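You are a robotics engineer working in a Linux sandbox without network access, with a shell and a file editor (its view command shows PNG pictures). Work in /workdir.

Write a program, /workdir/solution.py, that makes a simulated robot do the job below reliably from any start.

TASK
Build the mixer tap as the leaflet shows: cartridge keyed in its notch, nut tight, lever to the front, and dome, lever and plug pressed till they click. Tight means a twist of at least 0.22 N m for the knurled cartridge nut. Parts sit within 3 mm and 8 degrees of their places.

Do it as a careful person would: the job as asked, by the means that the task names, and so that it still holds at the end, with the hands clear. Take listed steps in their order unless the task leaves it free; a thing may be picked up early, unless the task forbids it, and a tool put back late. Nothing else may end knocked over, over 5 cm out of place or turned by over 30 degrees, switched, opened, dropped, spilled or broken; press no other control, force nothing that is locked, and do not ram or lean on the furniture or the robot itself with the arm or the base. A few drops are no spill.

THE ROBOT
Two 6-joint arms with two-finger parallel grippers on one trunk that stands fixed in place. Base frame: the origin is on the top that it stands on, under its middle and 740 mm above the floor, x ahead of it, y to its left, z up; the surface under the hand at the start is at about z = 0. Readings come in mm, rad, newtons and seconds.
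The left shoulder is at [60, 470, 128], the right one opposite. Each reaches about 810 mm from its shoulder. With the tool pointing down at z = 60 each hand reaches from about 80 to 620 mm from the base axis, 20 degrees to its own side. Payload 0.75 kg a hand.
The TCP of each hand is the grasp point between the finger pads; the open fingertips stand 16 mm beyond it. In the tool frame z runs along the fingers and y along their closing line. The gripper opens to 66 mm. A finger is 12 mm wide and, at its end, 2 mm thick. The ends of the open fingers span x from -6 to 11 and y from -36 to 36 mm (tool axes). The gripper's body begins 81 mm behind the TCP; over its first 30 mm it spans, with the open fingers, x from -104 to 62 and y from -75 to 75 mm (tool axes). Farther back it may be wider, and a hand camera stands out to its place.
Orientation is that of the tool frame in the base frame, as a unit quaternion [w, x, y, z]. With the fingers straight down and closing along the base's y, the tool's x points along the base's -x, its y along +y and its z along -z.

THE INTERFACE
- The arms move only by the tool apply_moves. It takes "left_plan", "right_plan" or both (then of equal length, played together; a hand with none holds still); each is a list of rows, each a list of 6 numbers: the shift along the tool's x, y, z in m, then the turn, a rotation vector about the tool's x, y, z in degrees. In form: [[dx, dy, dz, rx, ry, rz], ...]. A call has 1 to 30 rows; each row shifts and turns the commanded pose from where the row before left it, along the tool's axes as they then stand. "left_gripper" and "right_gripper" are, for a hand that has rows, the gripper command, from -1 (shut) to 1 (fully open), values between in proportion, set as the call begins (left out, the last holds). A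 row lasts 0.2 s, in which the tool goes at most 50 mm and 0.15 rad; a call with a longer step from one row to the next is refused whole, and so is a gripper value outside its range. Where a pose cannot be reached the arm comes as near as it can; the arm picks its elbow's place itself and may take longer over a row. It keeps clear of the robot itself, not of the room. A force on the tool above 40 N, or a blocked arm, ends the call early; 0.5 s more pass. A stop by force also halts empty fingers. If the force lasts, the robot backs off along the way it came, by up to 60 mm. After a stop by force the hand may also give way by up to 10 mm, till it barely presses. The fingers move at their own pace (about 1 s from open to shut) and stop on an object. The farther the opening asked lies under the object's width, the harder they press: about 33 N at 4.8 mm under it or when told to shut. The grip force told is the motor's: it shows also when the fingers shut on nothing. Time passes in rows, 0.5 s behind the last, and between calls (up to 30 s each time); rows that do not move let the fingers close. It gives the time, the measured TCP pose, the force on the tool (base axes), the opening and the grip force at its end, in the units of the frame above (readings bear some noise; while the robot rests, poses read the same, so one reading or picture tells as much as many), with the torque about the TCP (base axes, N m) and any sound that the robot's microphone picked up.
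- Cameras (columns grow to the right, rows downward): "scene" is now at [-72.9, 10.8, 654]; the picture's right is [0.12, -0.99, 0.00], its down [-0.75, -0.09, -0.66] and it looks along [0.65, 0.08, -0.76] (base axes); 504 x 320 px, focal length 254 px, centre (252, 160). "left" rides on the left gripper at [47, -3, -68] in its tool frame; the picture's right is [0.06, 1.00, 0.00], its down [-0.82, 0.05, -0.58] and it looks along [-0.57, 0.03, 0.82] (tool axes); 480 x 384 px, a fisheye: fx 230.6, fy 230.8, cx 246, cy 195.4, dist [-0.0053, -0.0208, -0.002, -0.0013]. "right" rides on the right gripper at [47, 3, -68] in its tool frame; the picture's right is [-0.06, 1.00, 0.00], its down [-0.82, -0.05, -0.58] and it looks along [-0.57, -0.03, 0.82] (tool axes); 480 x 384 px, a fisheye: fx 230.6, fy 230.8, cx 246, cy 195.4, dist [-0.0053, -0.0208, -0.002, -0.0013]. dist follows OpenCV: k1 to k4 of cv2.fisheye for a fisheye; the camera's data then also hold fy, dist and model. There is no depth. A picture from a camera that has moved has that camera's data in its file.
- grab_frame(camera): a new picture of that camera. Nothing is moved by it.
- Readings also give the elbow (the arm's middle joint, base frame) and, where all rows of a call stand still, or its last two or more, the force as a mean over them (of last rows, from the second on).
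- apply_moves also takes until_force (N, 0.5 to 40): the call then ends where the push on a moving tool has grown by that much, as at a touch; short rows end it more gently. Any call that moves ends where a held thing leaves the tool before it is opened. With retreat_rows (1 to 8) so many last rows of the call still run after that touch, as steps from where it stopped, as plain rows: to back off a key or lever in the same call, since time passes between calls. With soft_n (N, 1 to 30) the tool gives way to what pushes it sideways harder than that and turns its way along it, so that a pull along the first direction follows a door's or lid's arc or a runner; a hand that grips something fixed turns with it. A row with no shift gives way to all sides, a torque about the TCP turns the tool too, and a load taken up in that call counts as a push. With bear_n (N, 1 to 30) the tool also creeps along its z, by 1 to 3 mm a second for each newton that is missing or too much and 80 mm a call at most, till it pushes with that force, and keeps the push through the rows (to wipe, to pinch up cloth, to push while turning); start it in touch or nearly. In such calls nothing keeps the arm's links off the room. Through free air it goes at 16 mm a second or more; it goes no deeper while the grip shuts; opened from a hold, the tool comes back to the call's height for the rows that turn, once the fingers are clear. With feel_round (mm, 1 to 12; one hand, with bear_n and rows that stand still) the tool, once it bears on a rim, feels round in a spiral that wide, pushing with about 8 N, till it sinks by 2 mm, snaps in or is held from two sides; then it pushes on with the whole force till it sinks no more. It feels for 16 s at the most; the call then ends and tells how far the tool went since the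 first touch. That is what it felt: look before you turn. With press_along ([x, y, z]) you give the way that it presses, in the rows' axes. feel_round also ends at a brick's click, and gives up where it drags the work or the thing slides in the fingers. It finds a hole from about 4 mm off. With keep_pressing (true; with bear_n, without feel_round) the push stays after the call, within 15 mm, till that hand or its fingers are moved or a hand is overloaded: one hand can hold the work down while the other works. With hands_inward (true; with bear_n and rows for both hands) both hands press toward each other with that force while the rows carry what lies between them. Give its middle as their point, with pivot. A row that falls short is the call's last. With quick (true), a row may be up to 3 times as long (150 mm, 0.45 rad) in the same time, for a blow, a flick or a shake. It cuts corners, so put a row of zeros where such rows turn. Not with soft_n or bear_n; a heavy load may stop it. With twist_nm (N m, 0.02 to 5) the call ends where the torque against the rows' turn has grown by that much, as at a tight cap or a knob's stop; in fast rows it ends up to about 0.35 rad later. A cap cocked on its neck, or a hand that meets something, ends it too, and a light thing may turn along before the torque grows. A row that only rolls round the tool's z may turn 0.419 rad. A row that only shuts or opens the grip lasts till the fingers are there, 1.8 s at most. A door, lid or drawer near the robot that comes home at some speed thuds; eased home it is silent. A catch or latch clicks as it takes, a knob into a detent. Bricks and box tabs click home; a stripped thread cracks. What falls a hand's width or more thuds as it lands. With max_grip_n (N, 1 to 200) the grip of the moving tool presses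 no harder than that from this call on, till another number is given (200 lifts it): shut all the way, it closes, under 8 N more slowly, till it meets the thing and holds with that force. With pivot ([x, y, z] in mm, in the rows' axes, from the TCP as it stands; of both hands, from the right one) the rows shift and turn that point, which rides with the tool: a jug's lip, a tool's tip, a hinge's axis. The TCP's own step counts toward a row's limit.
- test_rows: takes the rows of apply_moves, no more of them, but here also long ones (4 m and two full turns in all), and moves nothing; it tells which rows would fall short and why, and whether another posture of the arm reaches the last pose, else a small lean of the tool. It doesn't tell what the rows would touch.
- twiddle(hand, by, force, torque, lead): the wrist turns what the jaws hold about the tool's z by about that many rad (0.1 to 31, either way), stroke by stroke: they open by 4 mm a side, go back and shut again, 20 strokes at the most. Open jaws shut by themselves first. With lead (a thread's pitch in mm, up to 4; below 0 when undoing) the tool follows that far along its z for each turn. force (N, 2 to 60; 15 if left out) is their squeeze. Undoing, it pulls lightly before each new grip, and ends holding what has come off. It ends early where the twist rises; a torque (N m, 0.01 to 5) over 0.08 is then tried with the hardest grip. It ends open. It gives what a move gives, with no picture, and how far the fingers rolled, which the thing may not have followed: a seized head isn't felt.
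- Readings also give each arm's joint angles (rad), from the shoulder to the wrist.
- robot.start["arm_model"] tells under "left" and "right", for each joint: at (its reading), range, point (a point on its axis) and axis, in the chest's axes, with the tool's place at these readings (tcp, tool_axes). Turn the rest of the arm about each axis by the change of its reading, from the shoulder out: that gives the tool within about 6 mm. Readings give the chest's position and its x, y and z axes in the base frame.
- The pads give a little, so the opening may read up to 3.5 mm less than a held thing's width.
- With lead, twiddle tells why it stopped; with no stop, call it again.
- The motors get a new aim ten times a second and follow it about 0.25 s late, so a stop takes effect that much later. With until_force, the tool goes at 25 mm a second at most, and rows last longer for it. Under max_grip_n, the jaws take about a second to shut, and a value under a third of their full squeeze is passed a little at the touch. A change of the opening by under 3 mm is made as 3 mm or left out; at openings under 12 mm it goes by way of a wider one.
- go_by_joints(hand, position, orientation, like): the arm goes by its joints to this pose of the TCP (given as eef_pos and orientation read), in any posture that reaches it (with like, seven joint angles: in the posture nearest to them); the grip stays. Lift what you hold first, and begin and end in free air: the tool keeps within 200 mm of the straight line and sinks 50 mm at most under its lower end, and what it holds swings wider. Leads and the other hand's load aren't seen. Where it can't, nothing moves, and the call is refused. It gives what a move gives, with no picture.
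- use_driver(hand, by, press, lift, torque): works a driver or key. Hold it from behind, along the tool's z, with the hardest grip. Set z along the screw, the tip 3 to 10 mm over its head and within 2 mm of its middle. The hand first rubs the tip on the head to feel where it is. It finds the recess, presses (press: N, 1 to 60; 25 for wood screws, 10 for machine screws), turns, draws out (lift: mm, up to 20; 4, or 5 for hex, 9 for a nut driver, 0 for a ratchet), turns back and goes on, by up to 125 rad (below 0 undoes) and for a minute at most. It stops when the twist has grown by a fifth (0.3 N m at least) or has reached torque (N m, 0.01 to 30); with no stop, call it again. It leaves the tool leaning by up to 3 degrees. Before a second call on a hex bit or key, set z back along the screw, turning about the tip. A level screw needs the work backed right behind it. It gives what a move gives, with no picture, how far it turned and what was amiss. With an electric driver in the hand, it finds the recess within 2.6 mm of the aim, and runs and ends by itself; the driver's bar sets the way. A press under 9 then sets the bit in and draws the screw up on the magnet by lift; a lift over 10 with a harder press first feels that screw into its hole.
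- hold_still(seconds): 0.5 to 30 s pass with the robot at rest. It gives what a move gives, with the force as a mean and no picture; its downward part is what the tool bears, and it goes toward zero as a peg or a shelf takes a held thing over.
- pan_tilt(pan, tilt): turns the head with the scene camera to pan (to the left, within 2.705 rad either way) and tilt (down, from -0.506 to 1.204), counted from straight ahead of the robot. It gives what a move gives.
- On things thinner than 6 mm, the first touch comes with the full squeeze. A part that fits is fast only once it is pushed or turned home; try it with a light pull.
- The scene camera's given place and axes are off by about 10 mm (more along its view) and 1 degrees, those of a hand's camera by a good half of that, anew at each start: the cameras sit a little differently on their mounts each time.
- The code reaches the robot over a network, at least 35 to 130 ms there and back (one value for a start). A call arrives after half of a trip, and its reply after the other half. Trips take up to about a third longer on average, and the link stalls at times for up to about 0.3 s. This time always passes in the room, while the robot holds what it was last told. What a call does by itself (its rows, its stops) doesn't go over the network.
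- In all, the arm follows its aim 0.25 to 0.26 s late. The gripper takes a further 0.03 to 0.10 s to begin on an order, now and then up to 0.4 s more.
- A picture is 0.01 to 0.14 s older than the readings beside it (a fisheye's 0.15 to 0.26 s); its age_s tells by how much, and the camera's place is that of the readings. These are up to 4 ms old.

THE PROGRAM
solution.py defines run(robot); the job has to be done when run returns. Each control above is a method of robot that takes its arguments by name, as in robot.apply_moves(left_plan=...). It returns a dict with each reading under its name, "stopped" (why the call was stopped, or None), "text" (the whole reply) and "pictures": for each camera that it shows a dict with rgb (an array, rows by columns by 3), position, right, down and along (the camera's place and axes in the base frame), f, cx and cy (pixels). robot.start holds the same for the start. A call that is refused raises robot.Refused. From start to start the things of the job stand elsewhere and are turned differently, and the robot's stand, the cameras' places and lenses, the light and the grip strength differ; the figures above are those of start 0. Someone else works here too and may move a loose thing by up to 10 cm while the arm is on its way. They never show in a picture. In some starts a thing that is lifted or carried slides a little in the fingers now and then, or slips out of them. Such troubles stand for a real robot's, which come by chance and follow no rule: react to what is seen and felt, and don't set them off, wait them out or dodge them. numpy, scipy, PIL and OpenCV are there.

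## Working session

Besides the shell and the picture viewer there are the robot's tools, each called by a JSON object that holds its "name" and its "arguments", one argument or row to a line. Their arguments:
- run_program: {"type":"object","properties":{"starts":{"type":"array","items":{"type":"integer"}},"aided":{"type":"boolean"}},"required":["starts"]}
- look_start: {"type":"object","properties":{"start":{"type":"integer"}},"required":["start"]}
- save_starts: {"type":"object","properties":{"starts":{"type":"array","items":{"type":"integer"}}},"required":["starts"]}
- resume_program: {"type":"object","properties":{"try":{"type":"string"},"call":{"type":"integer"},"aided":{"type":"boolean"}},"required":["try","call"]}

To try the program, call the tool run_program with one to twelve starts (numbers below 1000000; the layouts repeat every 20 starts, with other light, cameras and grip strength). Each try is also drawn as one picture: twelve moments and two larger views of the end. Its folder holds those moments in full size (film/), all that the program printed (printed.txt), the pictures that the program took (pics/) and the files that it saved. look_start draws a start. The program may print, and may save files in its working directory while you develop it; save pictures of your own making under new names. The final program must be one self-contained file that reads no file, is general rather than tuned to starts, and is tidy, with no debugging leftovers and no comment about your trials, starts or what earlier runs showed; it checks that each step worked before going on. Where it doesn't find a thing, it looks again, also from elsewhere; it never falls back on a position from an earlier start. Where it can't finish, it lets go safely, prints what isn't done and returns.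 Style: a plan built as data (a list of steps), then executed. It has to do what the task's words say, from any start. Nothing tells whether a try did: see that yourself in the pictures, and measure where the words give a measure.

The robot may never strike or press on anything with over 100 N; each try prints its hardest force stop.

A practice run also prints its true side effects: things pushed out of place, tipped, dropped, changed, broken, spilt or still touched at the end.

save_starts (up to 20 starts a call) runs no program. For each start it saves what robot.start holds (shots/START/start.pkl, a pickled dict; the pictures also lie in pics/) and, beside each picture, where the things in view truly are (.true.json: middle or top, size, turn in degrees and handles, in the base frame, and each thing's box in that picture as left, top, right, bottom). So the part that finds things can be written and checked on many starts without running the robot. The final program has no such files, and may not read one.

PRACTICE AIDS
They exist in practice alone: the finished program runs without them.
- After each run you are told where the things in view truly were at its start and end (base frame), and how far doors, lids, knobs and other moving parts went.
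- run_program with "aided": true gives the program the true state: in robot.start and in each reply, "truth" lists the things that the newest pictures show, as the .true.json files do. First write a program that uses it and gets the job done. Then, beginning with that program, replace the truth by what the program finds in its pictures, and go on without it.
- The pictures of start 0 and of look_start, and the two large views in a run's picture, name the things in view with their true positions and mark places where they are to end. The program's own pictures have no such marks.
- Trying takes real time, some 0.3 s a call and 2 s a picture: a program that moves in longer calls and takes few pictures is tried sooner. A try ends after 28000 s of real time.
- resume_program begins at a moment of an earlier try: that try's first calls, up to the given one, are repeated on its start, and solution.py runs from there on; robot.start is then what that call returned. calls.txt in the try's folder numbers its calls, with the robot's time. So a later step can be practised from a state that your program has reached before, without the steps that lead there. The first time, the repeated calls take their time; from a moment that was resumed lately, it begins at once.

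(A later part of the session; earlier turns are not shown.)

View /workdir/runs/039_start36/film.png

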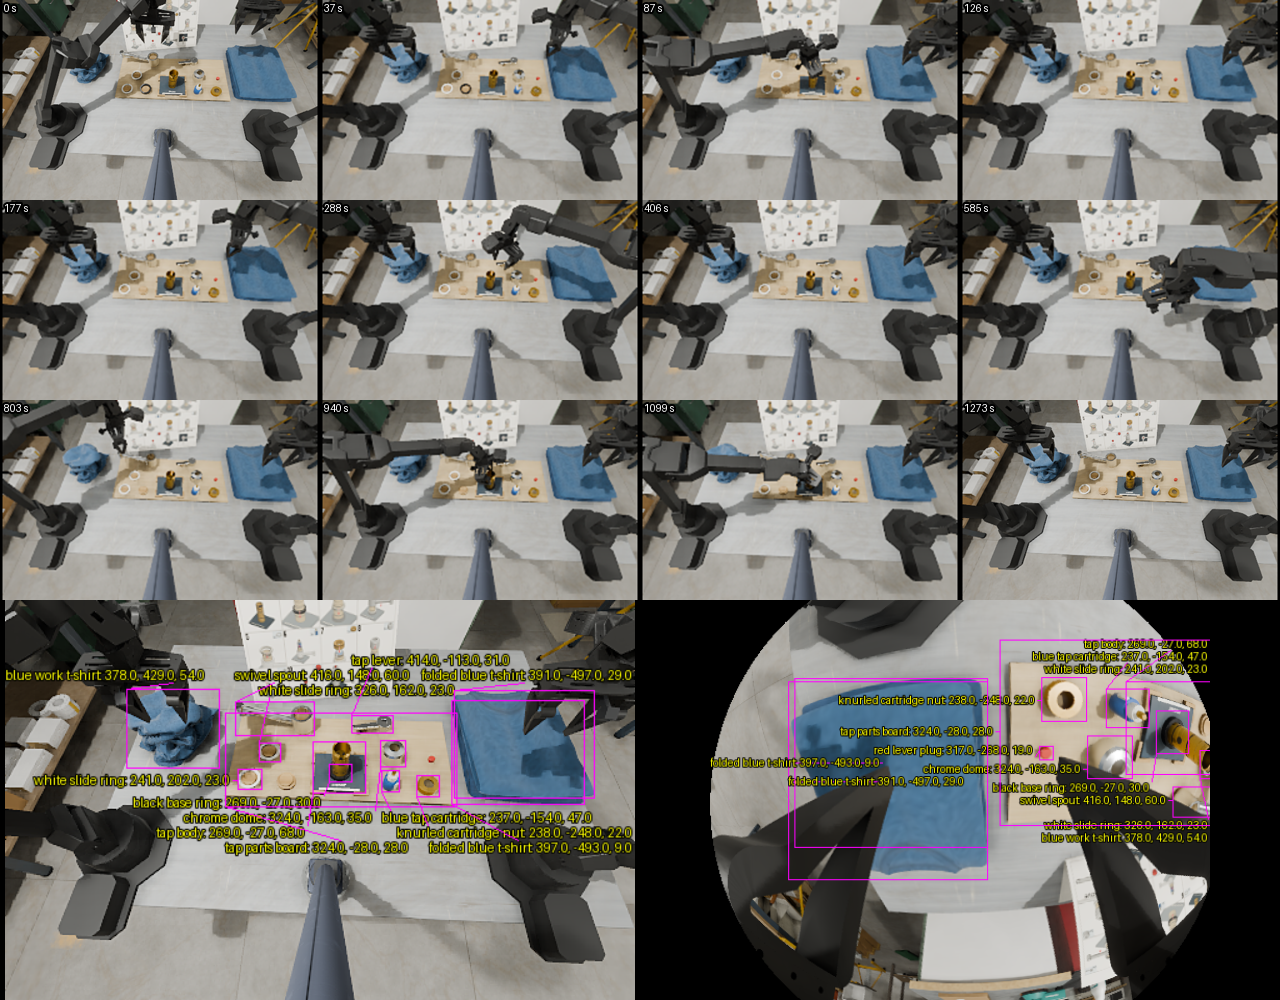

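```bash
cd /workdir; wc -l src/*.py; cat src/g_build.py
```

```text
   123 src/a_geom.py
   194 src/b_view.py
   326 src/c_arm.py
    58 src/d_parts.py
   338 src/e_kinds.py
   340 src/f_job.py
   538 src/g_build.py
  1917 total


# ------------------------------------------------------------------ the job

# grip: the radius at which the pads hold a part, and between which heights; side: how far
# round from the part's front the hand looks; lean: the best lean of the hand; yaws: how the
# part may be turned on the tap; way: the height of its underside where it first fits
# closely, and those through which it is lowered; seat: where it ends; top: the opening and
# the height at which the fingertips press on it; finish: what makes it fast.
Step = namedtuple("Step", "name grip sides lean yaws way seat top finish")
PLAN = [
    Step("black ring", (28.4, -1, 12), None, 15, None, (124, 119, 112, 98, 70, 48), 24, (48, 12), "slide"),
    Step("white ring", (28.4, -3.5, 6), None, 15, None, (124, 119, 112, 98, 70, 50), 36, (48, 6), "slide"),
    Step("spout", (28.6, 30, 50), (-125, -55, 55, 125), 15, (150, 165, 180, 195), (124, 119, 112, 98, 80, 60, 45), 42, (48, 50), "slide"),
    Step("white ring", (28.4, -3.5, 6), None, 15, None, (124, 119, 112, 105, 99), 92, (48, 6), "slide"),
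    Step("cartridge", (17, 23, 40), (180,), 15, (180,), (124, 119, 112, 104), 92, (14, 55), "seat"),
    Step("nut", (24.5, 4, 19), None, 10, None, (132, 127, 121), 116, None, "screw"),
    Step("dome", (29, 18, 36), None, 10, None, (135, 130, 122, 112, 104), 98.6, (32, 45.3), "click"),
    Step("lever", (20.7, 3, 24), (0, 180), 10, (180,), (162, 158, 155, 151), 148, (24, 24), "click"),
    Step("plug", (8.9, 7, 12.5), None, 10, None, (174.5, 172.5, 170.5), 166, (0, 14.6), "click"),
]
# Which way a fitted part is to point, and where the fingers go astride it (radius, height, width).
Aim = namedtuple("Aim", "name yaw radius height width")
AIMS = [Aim("spout", 270, 122, 62, 21), Aim("lever", 180, 72, 38, 15)]
# Where to try again around the axis when a part catches on a rim.
SHIFTS = np.vstack([np.zeros((2, 3)), 1.1 * heading(np.arange(0, 360, 90)), 1.9 * heading(np.arange(45, 360, 90))])[:, :2]
NUT_TWIST = 0.42
ATTEMPTS = 8


def awkwardness(step, hold):
    """The cost of holding a part from this side."""
    if step.sides is None:
        return 0
    side = np.degrees(np.arctan2(-hold[0, 1], hold[1, 1]))
    return (2 if step.name == "spout" else 0.15) * np.abs(wrap(side - np.array(step.sides))).min()


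def stand_off(step, part, hold):
    """How far the hand must draw back from a hold till its fingertips are clear of the part."""
    take = part.pose @ hold
    wall = carry(part.pose, drum(step.grip[0], 0, step.grip[2]))
    return ((wall - carry(take, [PADS[0], 0, 16])) @ (drawn_back(take, 1) - take)[:3, 3]).max()


def seated(step, part):
    return part.pose[2, 3] - step.seat < (4 if step.finish == "slide" else 3) and tilt_of(part.pose) < 6


class Job(Workbench):
    """Builds the tap, one step of the plan after the other."""

    def next_part(self, step):
        if not self.loose(step.name):
            raise Trouble(f"the {step.name} is nowhere to be seen")
        return min(self.loose(step.name), key=lambda part: np.hypot(*part.pose[:2, 3]))

    def on_tap(self, step, part):
        keyed = step.yaws is not None and len(step.yaws) == 1
        return np.linalg.norm(part.pose[:2, 3] - self.axis()) < 4 and step.seat - 4 < part.pose[2, 3] < step.way[1] + 1 \
            and tilt_of(part.pose) < 12 and not (keyed and abs(wrap(yaw_of(part.pose) - step.yaws[0])) > 15)

    def find_again(self, steps, last):
        """After a mishap, find the parts for these steps. The first one, last seen at last,
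        may be on the tap or lie anywhere, turned any way."""
        step, names, shape = steps[0], [step.name for step in steps], SHAPES[steps[0].name]
        views = self.survey(names)
        if len(self.loose(step.name)) == names.count(step.name):
            part = self.next_part(step)
            self.parts.remove(part)
            if self.study(step.name, part.middle()):
                return
        part = Part(step.name, upright(0, 0, step.seat))
        near = [view for view in views if view.registered and np.hypot(*view.camera[:2, 3]) < 220]
        on_tap = [part.middle() for yaw in step.yaws or (0,) if self.inspect(near, step, part, yaw)][:1]
        if np.hypot(*last[:2]) < 70:
            on_tap.append(np.r_[self.axis(), self.top() + shape.height / 2 - 5])
        if not any(self.study(step.name, place) for place in on_tap):
            views += self.tour(WIDE_SURVEY)
            any(self.study(step.name, place) for place in self.leads(views, step.name, last))

    # -- taking a part

    def room_to_take(self, step, part, hold):
        """How far the hand stays from other things, from the part's own bars, and from the ground."""
        hand, take, solids = hand_points(opening_for(part.shape, hold)), part.pose @ hold, self.solids(part)
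        closing = np.vstack([hand, hand_points(breadth(part.shape, hold))])
        gap = part.shape.bar_gap(carry(hold, closing))
        return (clearance(np.vstack([carry(drawn_back(take, by), hand) for by in (0, 15, 35, 55)]), solids),
                max(gap, 1) if part.shape.round and tilt_of(part.pose) > 48 else gap, headroom(carry(take, closing)))

    def cost_to_take(self, step, part, arm, hold):
        take = part.pose @ hold
        if not arm.reaches(take, drawn_back(take, max(stand_off(step, part, hold) + 20, 60))):
            return np.inf
        room, gap, above = self.room_to_take(step, part, hold)
        failures = sum(np.linalg.norm(difference(take, failed)) < 28 for failed in self.failed_holds)
        return 2 * max(10 - room, 0) + 3 * max(3 - gap, 0) + 15 * failures if min(room, gap, above) > 0.2 else np.inf

    def plan_grip(self, step, part):
        """Choose the arm, its hold on a standing part, and the part's yaw on the tap; or None."""
        options, (_, low, high) = [], step.grip
        for arm, (yaw, lean) in product(self.arms, grid(np.arange(-175, 180, 10), np.arange(0, 36, 5))):
            hold = upright_hold(low, high, yaw, lean)
            take, outward = part.pose @ hold, self.outward(arm, self.axis())
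            cost = 0.6 * abs(lean - step.lean) + awkwardness(step, hold) + 0.5 * max(155 - tilt_of(take), 0) \
                + 0.06 * abs(wrap(yaw_of(take) + 180 - self.outward(arm, take[:2, 3]))) + 0.4 * self.strain(arm, raised(take, 50))
            for end in step.yaws or [outward - yaw]:
                over = upright(*self.axis(), self.top() + 25, end) @ hold
                options.append((cost + 0.08 * abs(wrap(end + yaw - outward)) + 0.4 * self.strain(arm, over), arm, yaw, lean, end))
        least, best = np.inf, None
        for cost, arm, yaw, lean, end in sorted(options, key=BY_SCORE):
            if cost > least or tilt_of(part.pose) > 48:
                break
            hold = upright_hold(low, high, yaw, lean)
            short = np.clip(1.5 - self.room_to_take(step, part, hold)[2], 0, high - low - 4)
            hold = upright_hold(low + short, high, yaw, lean)
            put = upright(*self.axis(), self.top(), end) @ hold
            if arm.reaches(put, raised(put, 25)):
                cost += self.cost_to_take(step, part, arm, hold) + short
                if cost < least:
                    least, best = cost, (arm, hold, end)
        if best:  #dev
            self.note("plan", step.name, best[0].side, "cost", round(least), "room", np.array(self.room_to_take(step, part, best[1])), "side", round(wrap(yaw_of(best[1]) + 180)), "end", round(best[2]), "hand yaw", round(wrap(yaw_of(part.pose @ best[1]) + 180)), "lean", round(180 - tilt_of(best[1])))  #dev
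        return best

    def approach(self, step, part, arm, hold):
        """Bring the open hand over a part and look at it. Gives the sight."""
        stops = [drawn_back(part.pose @ hold, stand_off(step, part, hold) + extra) for extra in (40, 30, 20)]
        arm.set_grip(opening_for(part.shape, hold))
        self.travel(arm, next((stop for stop in stops if arm.solve(stop) is not None), stops[-1]))
        return self.spot(arm, part, 12)

    def take(self, step, part, arm, hold, level=True):
        """Pick up the part under the hand; with level, bring it upright as it rises."""
        depth = stand_off(step, part, hold)
        self.failed_holds.append(part.pose @ hold)
        arm.go(drawn_back(part.pose @ hold, depth + 12))
        self.spot(arm, part, 6)
        arm.go(drawn_back(part.pose @ hold, depth + 5), within=1.5)
        if not arm.go(part.pose @ hold, within=1.3):
            raise Trouble(f"the fingers met something beside the {step.name}")
        self.spot(arm, part, 4)
        if np.linalg.norm(difference(part.pose @ hold, arm.tool())[:3]) > 2:
            arm.go(part.pose @ hold, within=1.3)
        self.note("   at", difference(part.pose @ hold, arm.tool()))  #dev
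        arm.set_grip(0)
        self.note("   shut", arm.width, arm.reply[arm.side + "_grip_force"], difference(part.pose @ hold, arm.tool()))  #dev
        arm.load, part.in_hand = part, inverse(arm.tool()) @ part.pose
        self.check_hold(arm)
        if abs(arm.width - breadth(part.shape, hold)) > 4.5:
            raise Trouble(f"the {step.name} was not gripped across its middle")
        for lift in (10, 15, 15, 15) if step.name == "spout" else (12, 20):
            target = raised(part.pose, lift)
            if level:
                target = upright(*target[:3, 3], yaw_of(target))
            if not arm.go(target @ inverse(part.in_hand), free=False):
                raise Trouble(f"the {step.name} could not be lifted")
            self.check_hold(arm)
        self.failed_holds.pop()

    def let_go(self, arm, rise):
        """Open the hand a little and draw it back."""
        part, arm.load, arm.lost, width = arm.load, None, False, arm.width
        if part is not None:
            width = max(width, breadth(part.shape, inverse(part.in_hand)) - 2)
            part.pose, part.in_hand = arm.tool() @ part.in_hand, None
        arm.set_grip(min(width + 14, OPEN))
        while rise > 5 and arm.solve(drawn_back(arm.tool(), rise)) is None:
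            rise -= 5
        arm.go(drawn_back(arm.tool(), rise))

    # -- setting a part down

    def plan_place(self, arm, part, hold, turn):
        """The tool's pose that sets a part, so held and turned, on a free spot; or None."""
        hand = carry(hold, hand_points(min(breadth(part.shape, hold) + 12, OPEN)))
        own, solids, options = np.vstack(part.shape.hulls), self.solids(part), []
        for yaw in range(0, 360, 30):
            start = upright(0, 0, 0, yaw) @ pose(turn=turn) @ pose(-part.shape.middle)
            start = raised(start, BOARD_TOP - carry(start, own)[:, 2].min())
            for x, y in grid(np.arange(-30, 151, 30), span(240, 30)):
                short = max(0.5 - headroom(carry(start, hand) + [x, y, 0]), 0)
                if short > 3:
                    continue
                where = pose((x, y, short)) @ start
                room = min(clearance(carry(where, own[::3]), solids), clearance(carry(where, hand), solids) + 12, 30)
                # The next hold comes from the part's top, which is best turned to the robot.
                cost = 0.03 * np.hypot(*(where - part.pose)[:2, 3]) + 8 * where[0, 2] + 5 * short - room \
                    + 0.05 * abs(wrap(yaw_of(where @ hold) + 180 - self.outward(arm, where[:3, 3])))
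                options += [(cost, where @ hold)] * int(room > 14)
        targets = (target for _, target in sorted(options, key=BY_SCORE))
        return next((target for target in targets if arm.reaches(target, drawn_back(target, 50))), None)

    def put_down(self, arm):
        """Set what the hand holds on a free spot of the board, as upright as can be."""
        part = arm.load
        for _ in range(3):
            hold = inverse(part.in_hand)
            targets = (self.plan_place(arm, part, hold, turn) for _, turn in rests(part.shape, hold))
            target = next((target for target in targets if target is not None), None)
            if target is None:
                raise Trouble(f"there is no place to set the {part.name} down")
            self.note("   put down", part.name, (target @ part.in_hand)[:3, 3], "tilt", round(tilt_of(target @ part.in_hand)), "lean", round(180 - tilt_of(target)))  #dev
            self.travel(arm, raised(target, 20))
            self.check_hold(arm)
            if np.linalg.norm(rotation_vector((hold @ part.in_hand)[:3, :3])) < 5:
                break
        carried = np.vstack([hand_points(arm.width) + [0, 0, 0.5], *part.hulls(part.in_hand)])
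        arm.go(raised(target, 3 - headroom(carry(target, carried))))
        arm.go(raised(arm.tool(), -3), free=False)
        self.let_go(arm, 50)

    def turn_up(self, step, part):
        """Take a part that lies badly and set it down better. Gives it as it is then found."""
        options, least, best = [], np.inf, None
        for hold in all_holds(part.shape):
            take = part.pose @ hold
            if tilt_of(take) > 122:
                short = np.clip(1 - headroom(carry(take, hand_points(breadth(part.shape, hold)))), 0, 3)
                cost = 0.8 * (180 - tilt_of(take)) + 40 * abs(take[2, 1]) + 0.3 * awkwardness(step, hold) \
                    + 0.5 * abs(carry(hold, PADS)[2] - part.shape.height / 2) + 2 * short
                hold = inverse(part.pose) @ drawn_back(take, short)
                options += [(cost + extra, arm, hold, turn) for extra, turn in rests(part.shape, hold) for arm in self.arms]
        for cost, arm, hold, turn in sorted(options, key=BY_SCORE):
            if cost > least:
                break
            cost += 0.4 * self.strain(arm, part.pose @ hold) + self.cost_to_take(step, part, arm, hold)
            if cost < least - 3 and self.plan_place(arm, part, hold, turn) is not None:
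                least, best = cost, (arm, hold)
        if best is None:
            raise Trouble(f"there is no way to take the {step.name}")
        self.note("turn up", step.name, best[0].side, "cost", round(least), "tilt", round(tilt_of(part.pose)), "lean", round(180 - tilt_of(part.pose @ best[1])), "room", np.array(self.room_to_take(step, part, best[1])))  #dev
        self.approach(step, part, *best)
        self.take(step, part, *best, level=False)
        self.put_down(best[0])
        self.parts.remove(part)
        if not self.study(step.name, part.middle()):
            raise Trouble(f"the {step.name} has rolled away")
        return self.parts[-1]

    def fetch(self, step, part):
        """Get a part into a hand, upright. Gives the part, the arm, and the part's yaw on the tap."""
        sights = []
        for _ in range(6):
            plan = self.plan_grip(step, part)
            if plan is None:
                part, sights = self.turn_up(step, part), []
                continue
            (arm, hold, end), yaw = plan, yaw_of(part.pose)
            sights += self.approach(step, part, arm, hold)
            seen = find_key(sights, part.shape, part.pose) if step.name == "cartridge" else part.pose
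            self.note("   key", round(wrap(yaw_of(seen) - yaw)), self.robot.true(part.name, seen))  #dev
            if abs(wrap(yaw_of(seen) - yaw)) < 14:
                self.take(step, part, arm, hold)
                return part, arm, end
            part.pose = seen
        raise Trouble(f"the {step.name} does not come to stand")

    def clear_hands(self):
        """After a mishap: put down what is still held and take both hands home."""
        for arm in self.arms:
            part = arm.load
            if part is not None and not arm.lost and arm.width > breadth(part.shape, inverse(part.in_hand)) / 2:
                part.pose = arm.tool() @ part.in_hand
                over_tap = np.hypot(*part.pose[:2, 3]) < 5 and part.pose[2, 3] < self.top() + 2
                if not over_tap and headroom(np.vstack(part.hulls())) > 12:
                    with suppress(Trouble):
                        self.put_down(arm)
            arm.set_grip(arm.width, max_grip_n=200)
            if arm.load is not None:
                self.let_go(arm, 40)
        for arm in sorted(self.arms, key=lambda arm: abs(arm.tool()[1, 3])):
            self.route(arm, self.home(arm))
            arm.anchor()

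    # -- putting it on

    def aim(self, arm, z, yaw, shift=(0, 0)):
        return upright(*(self.axis() + shift), z, yaw) @ inverse(arm.load.in_hand)

    def height(self, arm):
        return (arm.tool() @ arm.load.in_hand)[2, 3]

    def lower(self, step, arm, end, shift):
        """Lower the held part along its way. Tells whether it got through."""
        start, drift = self.height(arm), arm.drift.copy()
        for z in step.way[1:]:
            for _ in range(3):
                before = self.height(arm)
                if before < z + 2:
                    break
                went = arm.go(self.aim(arm, z, end, shift))
                self.state(arm, f"down {z}")  #dev
                if not went or self.height(arm) > max(before - 1, z + 2):
                    arm.drift = drift * went
                    return False
            if start > z == step.way[2]:
                self.check_hold(arm)
        return True

    def thread(self, step, arm, end):
        """Line the held part up with the tap and lower it, anew wherever it catches."""
        ledge = step.way[0]
        for shift in SHIFTS:
            arm.go(self.aim(arm, ledge + 11, end, shift))
            arm.go(self.aim(arm, ledge + 6, end, shift))
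            self.find_axis(self.check_hold(arm))
            arm.go(self.aim(arm, ledge + 3, end, shift), within=1.2)
            self.state(arm, "over")  #dev
            if self.lower(step, arm, end, shift):
                return
            ledge = self.height(arm)
        raise Trouble(f"the {step.name} does not go on")

    def state(self, arm, what):  #dev
        where = arm.tool() @ arm.load.in_hand  #dev
        self.note("   ", what, where[:3, 3] - [*self.axis(), 0], "tilt", round(tilt_of(where), 1), "yaw", round(yaw_of(where), 1), "F", arm.force, "w", arm.width)  #dev

    def put_on(self, step, part, arm, end):
        self.snaps_before = self.snaps()
        self.travel(arm, self.aim(arm, self.top() + 22, end))
        self.find_axis(self.check_hold(arm))
        if self.top() > step.way[0] + 10:
            arm.go(self.aim(arm, self.top() + 4, end))
        self.thread(step, arm, end)
        if step.finish == "click":
            for force in (0, 4, 8, 12, 15):
                z = self.height(arm)
                if self.clicked() or not arm.push(self.aim(arm, z - 2, end), force, np.r_[self.axis(), z]):
                    break
                self.state(arm, f"push {force}")  #dev
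            arm.go(arm.tool(), free=False)
        self.let_go(arm, max(self.top() + 20 - arm.tool()[2, 3], 28))
        self.check_place(arm, step, part)

    def check_place(self, arm, step, part):
        """Look whether a part is on the tap: from where the hand is, and in doubt from all round."""
        def shown_by(views):
            return self.inspect(views, step, part, yaw) and self.on_tap(step, part)

        yaw = yaw_of(part.pose)
        if not shown_by([self.look(arm, "check " + step.name)]) and not shown_by(self.look_round(part)):
            raise Trouble(f"the {step.name} is not on the tap")

    # -- making it fast

    def clicked(self):
        return self.snaps() > self.snaps_before

    def press(self, step, part, forces):
        """Press a part down with the fingertips, ever harder, till it is home."""
        (width, top), options = step.top, []
        low = max(part.pose[2, 3] + top, 50)
        high = max(low, self.top()) + 22
        for arm, lean in product(self.arms, (5, 10, 15, 20, 25)):
            hold = hand_pose((0, 0, 0), self.outward(arm, self.axis()), lean) @ pose((-9, 0, -16))
            over = pose((*self.axis(), high + 3)) @ hold
            if arm.reaches(over):
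                options.append((lean + self.strain(arm, over) + 0.02 * np.linalg.norm(arm.tool()[:3, 3] - over[:3, 3]), arm, hold))
        _, arm, hold = min(options, key=BY_SCORE)

        def tips_at(z):
            return pose((*self.axis(), z)) @ hold

        def tips():
            return (arm.tool() @ inverse(hold))[2, 3]

        self.travel(arm, tips_at(high))
        self.find_axis(self.look(arm, "press " + step.name))
        arm.set_grip(width)
        arm.go(tips_at(low + 9))
        arm.go(tips_at(low + 4), within=1.2)
        for force in forces:
            z, snaps = tips(), self.snaps()
            went = arm.push(tips_at(max(z - 2, 50)), force, np.r_[self.axis(), z])
            self.note("   press", force, (arm.tool() @ inverse(hold))[:3, 3] - [*self.axis(), top], arm.force, arm.width)  #dev
            down = tips() < step.seat + top + 1.3 and z - tips() < 0.4
            if not went or self.snaps() > snaps or down and (step.finish != "click" or self.clicked()):
                break
        felt = tips() - top
        arm.go(tips_at(tips() + 8), free=False)
        self.let_go(arm, max(high - arm.tool()[2, 3], 15))
        self.check_place(arm, step, part)
        part.pose[2, 3] = min(part.pose[2, 3], max(felt, step.seat))

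    def slide(self, step, part):
        if not seated(step, part):
            self.press(step, part, (0, 2, 4, 4, 6, 6, 6, 6))

    def seat(self, step, part):
        self.press(step, part, (0, 0, 4, 8, 12, 15, 18, 21, 24, 27, 30, 33, 36))

    def click(self, step, part):
        if not self.clicked() or part.pose[2, 3] > step.seat + 3:
            self.press(step, part, (0, 0, 4, 8, 12, 16, 20, 24, 28, 32, 36, 42))
        if not self.clicked():
            raise Stuck(f"the {step.name} has not clicked")

    def screw(self, step, part):
        """Turn the nut down stroke by stroke with the wrist's roll, then tighten it."""
        def around(arm, z):
            return hand_pose((*self.axis(), z + 19), self.outward(arm, self.axis()), 0)

        def roll(angle, **options):
            return arm.play([np.r_[arm.command[:5], clockwise * angle]], rests=2, **options)

        arm = min(self.arms, key=lambda arm: self.strain(arm, around(arm, 150)) - 0.05 * self.outward(arm, self.axis()))
        arm.set_grip(62)
        self.travel(arm, around(arm, self.top() - 7))
        self.find_axis(self.look(arm, "screw"))
        clockwise, tight = -np.sign(arm.chain(arm.joints)[1][5, 5]), False
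        for stroke in range(7):
            z = max(part.pose[2, 3] - stroke, step.seat)
            arm.go(around(arm, z + 5) if stroke == 0 else hand_pose((*self.axis(), z + 24), yaw_of(arm.tool()) + 180, 0))
            roll(-2.8)
            arm.go(hand_pose((*self.axis(), z + 19), yaw_of(arm.tool()) + 180, 0), within=1.2)
            arm.set_grip(0, max_grip_n=20)
            arm.push(raised(arm.tool(), -1), 1.5, arm.tool()[:3, 3])
            loose = all(roll(angle, twist_nm=0.3) for angle in (-1.4, 0, 1.4, 2.7))
            self.note("   stroke", stroke, arm.side, loose, round(arm.joints[5], 2), arm.width, arm.force, arm.reply[arm.side + "_torque"], arm.tool()[:3, 3], self.robot.true("nut", part.pose))  #dev
            for _ in range(0 if loose else 10):
                roll(clockwise * arm.command[5] + 0.02)
                self.note("   tighten", round(arm.command[5] - arm.joints[5], 3), round(arm.joints[5], 3), arm.reply[arm.side + "_torque"])  #dev
                tight = abs(arm.reply[arm.side + "_torque"][2]) > NUT_TWIST
                if tight:
                    break
            arm.set_grip(62, max_grip_n=200)
            if tight:
                break
        self.let_go(arm, 35)
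        self.check_place(arm, step, part)
        if not tight:
            raise Stuck("the nut does not come tight")

    def attempt(self, step, anew):
        """One go at a step; with anew, a part that is already on the tap is put on afresh."""
        part = self.next_part(step)
        if anew or not self.on_tap(step, part):
            part, arm, end = self.fetch(step, part)
            self.put_on(step, part, arm, end)
        getattr(self, step.finish)(step, part)
        if not seated(step, part):
            if not self.inspect(self.look_round(part), step, part, yaw_of(part.pose)) or not seated(step, part):
                raise Stuck(f"the {step.name} does not sit in its place")
        part.pose, part.fitted = upright(*self.axis(), step.seat, yaw_of(part.pose)), True
        self.guide = part if step.name in ("cartridge", "lever") else self.guide

    def fit(self, steps):
        """Carry out the first of these steps, trying again after a mishap."""
        step, stuck, self.snaps_before, self.failed_holds = steps[0], 0, self.snaps(), []
        for attempt in range(ATTEMPTS):
            try:
                if attempt:
                    last = self.next_part(step).middle() if self.loose(step.name) else np.zeros(3)
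                    self.clear_hands()
                    self.find_again(steps, last)
                    save(self, f"found{attempt}_{len(steps)}")  #dev
                return self.attempt(step, anew=stuck > 0 and stuck % 2 == 0)
            except (Trouble, self.robot.Refused) as trouble:
                stuck += isinstance(trouble, Stuck)
                print(f"{step.name}: {trouble}")
                self.note("TROUBLE", step.name, trouble)  #dev
        raise Trouble(f"the {step.name} could not be fitted")

    # -- pointing the spout and the lever

    def swivel(self, aim):
        """Swing a fitted part round with the fingers astride its tube or handle."""
        part = next(part for part in self.parts if part.name == aim.name)
        hand, solids = hand_points(aim.width + 30), self.solids(part)

        def astride(yaw, lean):
            return upright(*self.axis(), part.pose[2, 3], yaw) @ hand_pose((aim.radius, 0, aim.height), 180, lean)

        def reach(arm, lean, yaw):
            for end in np.r_[np.arange(yaw, aim.yaw, 5 if yaw < aim.yaw else -5), aim.yaw]:
                joints = arm.solve(astride(end, lean))
                if joints is None or joints[4] < 0.55 or arm.solve(raised(astride(end, lean), 55)) is None \
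                        or clearance(carry(astride(end, lean), hand), solids) < 8:
                    break
                yaw = end
            return yaw

        for _ in range(5):
            yaw = yaw_of(part.pose) % 360
            _, arm, lean = min([(abs(reach(arm, lean, yaw) - aim.yaw) + 0.2 * abs(lean - 15)
                                 + 0.1 * self.strain(arm, astride(yaw, lean)), arm, lean)
                                for arm, lean in product(self.arms, (5, 10, 15, 20, 25))], key=BY_SCORE)
            end = reach(arm, lean, yaw)
            self.note("swivel", part.name, arm.side, lean, yaw, end)  #dev
            arm.set_grip(aim.width + 30)
            self.travel(arm, raised(astride(yaw, lean), 55))
            if abs(wrap(self.check_turn(arm, part) - aim.yaw)) < 3:
                return
            yaw = yaw_of(part.pose) % 360
            arm.go(astride(yaw, lean))
            arm.set_grip(aim.width + 9)
            path = [arm.solve(astride(turn, lean), arm.joints[5]) for turn in np.linspace(yaw, end, int(abs(end - yaw) / 4) + 2)[1:]]
            arm.follow([joints for joints in path if joints is not None], free=False)
            arm.go(astride(end, lean), free=False)
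            arm.set_grip(aim.width + 2)
            self.note("   swept", arm.force, arm.width, difference(arm.tool(), astride(end, lean)))  #dev
            arm.set_grip(aim.width + 30)
            part.pose = upright(*part.pose[:3, 3], end)
            arm.go(raised(arm.tool(), 50))
            if abs(wrap(self.check_turn(arm, part) - aim.yaw)) < 3:
                return
        raise Trouble(f"the {aim.name} does not point the right way")

    def check_turn(self, arm, part):
        """Look which way a fitted spout or lever points."""
        turns = part.pose @ np.array([upright(0, 0, 0, yaw) for yaw in span(16, 1)])
        find = track(self.sight(self.look(arm, "turn " + part.name), part), part.shape, part.pose, turns,
                     np.diag([0.7, 0.7, 0.7, 0.5, 0.5, 4]) ** 2)
        self.note("   turn", part.name, round(yaw_of(find.pose), 1), round(find.hits), round(find.share, 2), round(find.merit, 2), self.robot.true(part.name, find.pose))  #dev
        part.pose = upright(*part.pose[:3, 3], yaw_of(find.pose))
        return yaw_of(part.pose)


def run(robot):
    robot = Spy(robot)  #dev
    job, steps = Job(robot), list(PLAN)
    try:
        job.survey([step.name for step in steps], job.calibrate())
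        while steps:
            save(job, f"step{len(PLAN) - len(steps)}")  #dev
            job.fit(steps)
            steps.pop(0)
        save(job, "swivel")  #dev
        for aim in AIMS:
            job.swivel(aim)
    except (Trouble, robot.Refused) as trouble:
        print(f"Stopped: {trouble}. Not done:", ", ".join([step.name for step in steps] + ["pointing the spout"]))
    try:
        job.clear_hands()
    except (Trouble, robot.Refused) as trouble:
        print(f"The hands could not be taken clear: {trouble}")
```

```bash
cd /workdir; cat src/f_job.py
```

```text
# ------------------------------------------------------------------ room to move

WOOD = grid(np.arange(-60.0, 180, 20), span(280, 20), [BOARD_TOP])
WOOD = WOOD[(WOOD[:, 0] > 60) | (np.abs(WOOD[:, 1]) > 75)]
# Solids are upright boxes with round corners: (x, y, half depth, half width, radius, bottom, top).
# The fixed ones: plate, its guides, ring stands, pegs, and the laundry beyond the board's ends.
FIXTURES = np.array([
    [0, 0, 55, 65, 0, 0, PLATE_TOP], *([x, y, 19, 19.5, 0, 0, 21] for x in (-44.5, 44.5) for y in (-54.5, 54.5)),
    *([x, y, 0, 0, radius, 0, top] for x, y in ((-30, 135), (-30, 230), (55, 190)) for radius, top in ((24, 20), (18, 26))),
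    [145, 104, 0, 0, 21, 0, 57], [145, -65, 0, 0, 6, 0, 34], [145, -65, 0, 0, 15, 0, 18],
    [100, 470, 100, 60, 60, 0, 130], [118, -460, 185, 140, 0, 0, 38]])
STRIPE = grid([-57, -46], [-53, 53], [PLATE_TOP - 2, PLATE_TOP + 1])
# Ways in which a thing may shift between the pads, in the tool frame.
PADS = np.array([3.4, 0, 9])
SLIPS = np.array([pose(PADS + [x, 0, z], (0, pitch, 0)) @ pose(-PADS)
                  for x, z, pitch in grid(span(8, 2), span(12, 2), span(24, 6))])
TILES = grid(np.arange(-64.0, 200, 64), span(320, 64), [BOARD_TOP, 20])
SURVEY = [((-10, 190, 220), 0, 0), ((110, 190, 200), 0, 5), ((80, 230, 200), -70, 0), ((70, 90, 200), -50, 10),
          ((-20, 70, 210), -30, 5)]
WIDE_SURVEY = [((-80, 260, 210), -10, -10), ((30, 330, 230), 20, 0), ((150, 280, 210), -40, 0), ((110, 30, 230), 0, -5),
               ((-70, 60, 230), -60, -10), ((-190, 90, 210), -20, -5), ((-170, 240, 210), -40, -10)]


def hand_points(width):
    """Points on the outside of a hand, in its tool frame."""
    rings = [(16, -5, 10, 3), (4, -11, 14, 11), (-8, -15, 17, 16), (-20, -18, 19, 20), (-34, -25, 25, 25),
             (-48, -31, 31, 30), (-60, -25, 22, 28)]
    fingers = np.vstack([grid(np.linspace(back, front, 4), [0, thick], [z]) for z, back, front, thick in rings])
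    return np.vstack(finger_points(fingers, width) + [
        grid([-24, -2, 20], span(78, 13), [-70, -98]), grid([38, 50, 63], [-11, 0, 11], [-66, -90]),
        grid([-120, -102, -84, -65, -42], [-26, 0, 26], [-88, -135]), grid([-42, 0, 42], [-42, 0, 42], [-150, -200])])


def clearance(points, solids):
    """How far points stay from solids and from the leaflet."""
    aside = np.linalg.norm(np.maximum(np.abs(points[:, None, :2] - solids[:, :2]) - solids[:, 2:4], 0), axis=-1)
    x, _, z = points.T[..., None]
    gaps = np.maximum(aside - solids[:, 4], np.maximum(solids[:, 5] - z, z - solids[:, 6]))
    return min(gaps.min(), (212 + 0.42 * z - x).min())


def hold_at(height, depth, yaw, lean):
    """The tool's pose in the frame of a part that it holds at a height on its axis, with
    the fingertips depth beyond the axis."""
    return hand_pose((0, 0, height), yaw, lean) @ pose((-PADS[0], 0, depth - 16))


def upright_hold(low, high, yaw, lean):
    """A hold between two heights. The fingers toe in, so they bear near their tips."""
    slant = np.radians(lean)
    tips = low + 7 * abs(np.sin(slant))
    bearing = min(max(tips, 0) + 7, (max(tips, 0) + high) / 2)
    return hold_at(bearing, (bearing - tips) / np.cos(slant), yaw, lean)


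def all_holds(shape):
    """Holds across a part's wall from any direction, and by the rims of its two ends."""
    _, low, high = max(shape.walls)
    for height, yaw, lean in grid(np.linspace(low, high, 7)[1::2], np.arange(-175, 180, 10), np.arange(-175, 180, 10)):
        yield hold_at(height, min(7, shape.radius / 2), yaw, lean)
    for yaw, roll, lean in grid(np.arange(0, 360, 15), [-90, 90], span(30, 15)) if shape.height < OPEN - 10 else ():
        rim = upright(*shape.middle, yaw) @ pose((shape.radius - 3, 0, 0), (0, -90, 0))
        yield rim @ upright(0, 0, 0, roll) @ pose(turn=(0, lean, 0)) @ pose((-PADS[0], 0, -10))


def breadth(shape, hold):
    """How wide a part is between the pads."""
    return shape.height if abs(hold[2, 1]) > 0.7 else 2 * max(shape.walls)[0]


def opening_for(shape, hold):
    return min(breadth(shape, hold) + 22, OPEN)


def rests(shape, hold):
    """Ways to set a held part down: standing, on its side, upside down. Gives for each its
    cost and the part's orientation. It may be left a little tilted, to spare the hand's lean."""
    along, ways = hold[:3, 2], []
    side = unit(along * [shape.round, 1, 0])
    for rank, (down, slack) in enumerate(((shape.down, shape.safe_tilt), (side, 8), (UP, shape.safe_tilt))):
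        lean = angle_between(down, along)
        for tilt in np.linspace(0, slack, 4):
            if lean - tilt < 62 and (tilt == 0 or lean - tilt > 25) and abs(down @ hold[:3, 1]) < 0.85:
                tilted = turned_towards(down, along, tilt) @ down
                ways.append((150 * rank + lean - tilt + 35 * (tilt / slack) ** 2,
                             turned_towards(tilted, -UP, angle_between(tilted, -UP))))
    return sorted(ways, key=BY_SCORE)


class Workbench:
    """Both arms and what they know of the things on the board."""

    def __init__(self, robot):
        self.robot = robot
        self.arms = [Arm(robot, side) for side in ("left", "right")]
        self.parts = [Part("body", upright(0, 0, PLATE_TOP), fitted=True)]
        self.guide, self.snaps_before, self.failed_holds = self.parts[0], 0, []

    def note(self, *words):  #dev
        self.robot.log(*words)  #dev

    def axis(self):
        """Where the tap's axis stands, by the part on which the next one is centred."""
        return carry(self.guide.pose, [0, 0, self.guide.shape.height])[:2]

    def top(self):
        """The height of the tap's axis so far."""
        return max(part.pose[2, 3] + part.shape.height for part in self.parts if part.fitted)

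    def snaps(self):
        return sum(arm.snaps for arm in self.arms)

    def solids(self, but=None):
        return np.vstack([FIXTURES] + [part.solids() for part in self.parts if part is not but])

    # -- getting about

    def home(self, arm, out=330):
        return hand_pose((-40, out if arm.side == "left" else -out, 260), 0, 0)

    def travel(self, arm, target):
        """Send the other arm home, then go over everything to target."""
        for other in self.arms:
            if other is not arm and np.linalg.norm(other.tool()[:3, 3] - self.home(other)[:3, 3]) > 30:
                self.route(other, self.home(other))
                other.anchor()
        self.route(arm, target)

    def route(self, arm, target):
        start, points, solids = arm.tool(), hand_points(arm.width), self.solids(arm.load)
        if arm.load is not None:
            points = np.vstack([points] + [hull[::2] for hull in arm.load.hulls(arm.load.in_hand)])

        def lifted(T, height):
            while height > T[2, 3] and arm.solve(raised(T, height - T[2, 3])) is None:
                height -= 10
            return raised(T, max(height - T[2, 3], 0))

        def gap(a, b):
            swept = np.vstack([carry(arm.tool(joints), points) for joints in np.linspace(a, b, 14)])
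            return min(clearance(swept, solids), headroom(swept))

        if arm.solve(target) is None:
            raise Trouble("a pose is out of reach")
        ways, lowest = [], max(start[2, 3], target[2, 3], 70)
        for detour, height in product(([], [arm.solve(self.home(arm, 200))]), np.arange(lowest, max(lowest + 1, 300), 20)):
            first, last = lifted(start, height), lifted(target, height)
            rise = arm.line_to(first) if first[2, 3] > start[2, 3] + 3 else []
            corners = [(rise or [arm.joints])[-1], *detour, arm.solve(last)]
            ways.append((min(map(gap, corners, corners[1:])), rise + corners[1:], last))
            if ways[-1][0] > 14:
                break
        room, path, last = max(ways, key=BY_SCORE)
        self.note("route", arm.side, target[:3, 3], "room", round(room), "top", round(last[2, 3]))  #dev
        if not arm.follow(path) or last[2, 3] > target[2, 3] + 1 and not arm.go(target):
            raise Trouble(f"the {arm.side} arm was stopped on its way")

    def strain(self, arm, tool):
        """How far a pose stretches the arm beyond comfort."""
        wrist = carry(inverse(arm.from_base) @ tool, [0, 0, -200])
        return max(np.linalg.norm(wrist - arm.pivots[1]) - 545, 0)

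    def outward(self, arm, place):
        """The bearing of a place from the arm's shoulder."""
        x, y = place[:2] - carry(arm.from_base, arm.pivots[1])[:2]
        return np.degrees(np.arctan2(y, x))

    # -- looking

    def look(self, arm, tag=""):
        """A picture whose camera pose is checked against the board."""
        view = arm.snap()
        before = view.camera  #dev
        if arm.load is not None:
            arm.load.pose = arm.tool() @ arm.load.in_hand
        view.registered = arm.register(view, board_outline(view.camera[:3, 3]),
                                       [hull for part in self.parts for hull in part.hulls()])
        view.balance(WOOD, view.without([hull for part in self.parts for hull in part.hulls()]))
        if arm.load is not None:
            arm.load.pose = arm.tool() @ arm.load.in_hand
        k = self.robot.keep(tag, view=view, side=arm.side, tool=arm.tool(), width=arm.width, parts=[(p.name, p.pose) for p in self.parts])  #dev
        self.note("look", k, tag, view.registered and (round(view.fit_info.hits), round(float(view.fit_info.share), 2)), difference(view.camera, before))  #dev
        return view

    def sight(self, view, part):
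        near = [other for other in self.parts if other is not part and np.linalg.norm(other.pose[:3, 3] - part.pose[:3, 3]) < 250]
        return [Sight(view, view.clear, near)]

    def calibrate(self):
        """Find the board, and where each hand and its camera truly are. Gives the views."""
        board = find_board(View(self.robot.start["pictures"]["scene"]))
        for pan, tilt in ((0.0, 0.9), (0.25, 0.8), (-0.25, 0.8)):
            if board is None:
                self.robot.pan_tilt(pan=pan, tilt=tilt)
                board = find_board(View(self.robot.grab_frame(camera="scene")["pictures"]["scene"]))
        if board is None:
            raise Trouble("the board with the tap body is not in sight")
        views = []
        for arm in self.arms:
            arm.from_base = inverse(board)
            arm.find_mount([(self.robot.start["pictures"][arm.side], OPEN)])
            views.append(self.look(arm, "start"))
            arm.anchor()
        for arm in self.arms:
            arm.follow([arm.solve(self.home(arm))])
        return views

    def look_from(self, arm, target):
        """A list with the view from target or from above it; empty where neither can be had."""
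        for extra in range(0, 120, 20):
            above = raised(target, extra)
            if arm.reaches(above) and clearance(carry(above, hand_points(OPEN)), self.solids()) > 20:
                if arm.width < OPEN - 3:
                    arm.set_grip(OPEN)
                self.travel(arm, above)
                return [self.look(arm, "survey")]
        return []

    def tour(self, stops):
        """Views of the board from these stops of the left hand and their mirror images."""
        return [view for (arm, way), (place, yaw, lean) in product(zip(self.arms, (1, -1)), stops)
                for view in self.look_from(arm, hand_pose(np.multiply(place, [1, way, 1]), yaw * way, lean))]

    def unexplained(self, views):
        """Sights of all that is not a known part."""
        hulls = [STRIPE] + [hull for part in self.parts for hull in part.hulls()]
        return [Sight(view, view.without(hulls), []) for view in views if view.registered]

    def loose(self, name):
        return [part for part in self.parts if part.name == name and not part.fitted]

    def fits_in(self, name, where):
        """Whether no known part is already there."""
        shape = SHAPES[name]
        waist = carry(where, drum(shape.radius - 1.5, 0.4 * shape.height, 0.55 * shape.height))
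        return all(np.linalg.norm(part.middle() - carry(where, shape.middle)) > min(part.shape.height, shape.height) / 2 + 1
                   and part.shape.holds(carry(inverse(part.pose), waist)).mean() < 0.3 for part in self.parts)

    def survey(self, names, views=()):
        """Find those of the named parts that stand on the board. Gives the views."""
        views = [*views, *self.tour(SURVEY)]
        self.parts = [part for part in self.parts if part.fitted]
        sights = self.unexplained(views)
        finds = [(find, name) for name in set(names) for find in search_upright(sights, SHAPES[name], TILES)]
        for find, name in sorted(finds, key=lambda entry: -entry[0].merit):
            room = min(np.linalg.norm((part.pose - find.pose)[:2, 3]) - part.shape.radius for part in self.parts)
            if find.merit > 0.42 and len(self.loose(name)) < names.count(name) and room > SHAPES[name].radius - 6:
                self.parts.append(Part(name, find.pose))
                self.note("found", name, find.pose[:3, 3], "yaw", round(yaw_of(find.pose)), "tilt", round(tilt_of(find.pose), 1), round(find.merit, 2))  #dev
        return views

    def leads(self, views, name, last):
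        """Places where these views suggest a part that was last seen at last."""
        shape, sights, finds, given = SHAPES[name], self.unexplained(views), [], []
        places = grid(np.arange(-310, 290, 6 * shape.pace), span(400, 6 * shape.pace), [0])
        places[:, 2] = ground_at(places) + shape.radius / 2 + shape.height / 4 + 6
        merits = detail_at(sights, shape, places) * np.exp(-np.linalg.norm((places - last)[:, :2], axis=1) / 300)
        for rank, k in enumerate(np.argsort(-merits)[:120]):
            finds += [find for find in search_tumbled(sights, shape, places[k], 2)[:1] if self.fits_in(name, find.pose)]
            finds.sort(key=BY_SCORE)
            self.note("   lead", places[k], round(merits[k], 3), *[(round(float(f.merit), 2), carry(f.pose, shape.middle), round(tilt_of(f.pose))) for f in finds[-1:]])  #dev
            if finds and finds[-1].merit > max(0.5 - 0.008 * rank, 0.28) and len(given) < 10:
                lead = carry(finds.pop().pose, shape.middle)
                if all(np.linalg.norm(lead - other) > 12 for other in given):
                    given.append(lead)
                    yield lead

    def look_round(self, part):
        """Close views of a part's place from three sides."""
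        views, middle = [], part.middle()
        arm = min(self.arms, key=lambda arm: np.linalg.norm(middle - carry(arm.from_base, arm.pivots[1])))
        for yaw in self.outward(arm, middle) + np.array([-65, 0, 65, 35, -35, -100, 100]):
            if len(views) < 3:
                views += self.look_from(arm, hand_pose(middle, yaw, 12) @ pose((26, 0, -73 - part.shape.radius)))
        return views

    def study(self, name, middle):
        """Look at a place closely. Tells whether the named part is there."""
        part = Part(name, pose(middle - SHAPES[name].middle))
        views = self.look_round(part)
        sights = [sight for view in views for sight in self.sight(view, part)]
        count = 150 if part.shape.radius < 10 else 8  # only a close fit tells a small part's poses apart
        finds = search_tumbled(sights, part.shape, middle, count)
        if finds and np.linalg.norm(carry(finds[0].pose, part.shape.middle) - middle) > 3 * part.shape.pace - 4:
            finds += search_tumbled(sights, part.shape, carry(finds[0].pose, part.shape.middle), count)
        for find in sorted(finds, key=BY_SCORE, reverse=True)[:1]:
            self.note("   study", name, len(views), carry(find.pose, part.shape.middle), "tilt", round(tilt_of(find.pose)), np.array([(f.merit, tilt_of(f.pose)) for f in finds[:5]]).ravel(), self.robot.true(name, find.pose))  #dev
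            if find.merit > 0.42 and self.fits_in(name, find.pose):
                part.pose = find.pose if part.shape.bars else min(find.pose @ np.array(part.shape.flips), key=tilt_of)
                self.parts.append(part)
                return True
        return False

    def spot(self, arm, part, reach):
        """Look at a loose part and correct its pose. Gives the sight."""
        sights = self.sight(self.look(arm, "spot " + part.name), part)
        tilt = 3 if not part.shape.round or tilt_of(part.pose) > 4 else 0.5
        find = track(sights, part.shape, part.pose, shifted(part.pose, grid(span(reach, 2), span(reach, 2), [0])),
                     np.diag([3, 3, 1, tilt, tilt, 4]) ** 2)
        self.note("   spot", find.pose[:3, 3], difference(find.pose, part.pose), round(find.hits), round(find.share, 2), round(find.merit, 2), self.robot.true(part.name, find.pose))  #dev
        if find.merit < 0.38:
            raise Trouble(f"the {part.name} is no longer where it was")
        part.pose = find.pose
        return sights

    def check_hold(self, arm):
        """Look how the part sits in the hand. Gives the view."""
        part, view = arm.load, self.look(arm, "hold " + arm.load.name)
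        axes = np.kron(np.eye(2), arm.tool()[:3, :3])
        find = track(self.sight(view, part), part.shape, part.pose, arm.tool() @ SLIPS @ part.in_hand,
                     axes @ np.diag([2.0, 1, 2, 1.5, 4, 2]) ** 2 @ axes.T)
        self.note("   hold", arm.width, axes.T @ difference(find.pose, part.pose), round(find.hits), round(find.share, 2), round(find.merit, 2), "tilt", round(tilt_of(find.pose), 1), self.robot.true(part.name, find.pose))  #dev
        if arm.width < breadth(part.shape, inverse(part.in_hand)) / 2 or find.merit < 0.3:
            raise Trouble(f"the {part.name} is not in the hand as it should be")
        part.pose, part.in_hand = find.pose, inverse(arm.tool()) @ find.pose
        return view

    def find_axis(self, view):
        where, fit = refit(self.sight(view, self.guide), self.guide.shape, self.guide.pose,
                           np.diag([0.8, 0.8, 0.8, 0.05, 0.05, 0.5]) ** 2, (5, 3, 2, 2))
        self.note("   axis", self.guide.name, where[:3, 3], round(fit.hits), round(fit.share, 2))  #dev
        if fit.hits > 12 and fit.share > 0.35:
            self.guide.pose = where

    def inspect(self, views, step, part, yaw):
        """Look how far down the tap a part has gone. Tells whether it is seen there."""
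        if not views:
            return False
        finds = []
        for z in np.arange(step.seat, step.way[0] + 16, 12):
            part.pose = upright(*self.axis(), z, yaw)
            sights = [sight for view in views for sight in self.sight(view, part)]
            finds.append(track(sights, part.shape, part.pose, shifted(part.pose, grid([0], [0], span(6, 1.5))),
                               np.diag([0.6, 0.6, 1.5, 1.5, 1.5, 4]) ** 2))
        find = max(finds, key=BY_SCORE)
        self.note("   inspect", part.name, find.pose[:3, 3], "tilt", round(tilt_of(find.pose), 1), "yaw", round(yaw_of(find.pose), 1), round(find.hits), round(find.share, 2), np.array([f.merit for f in finds]), self.robot.true(part.name, find.pose))  #dev
        part.pose = find.pose
        return find.merit > 0.43 and find.pose[2, 3] > step.seat - (2 if len(views) > 1 else 4)
```

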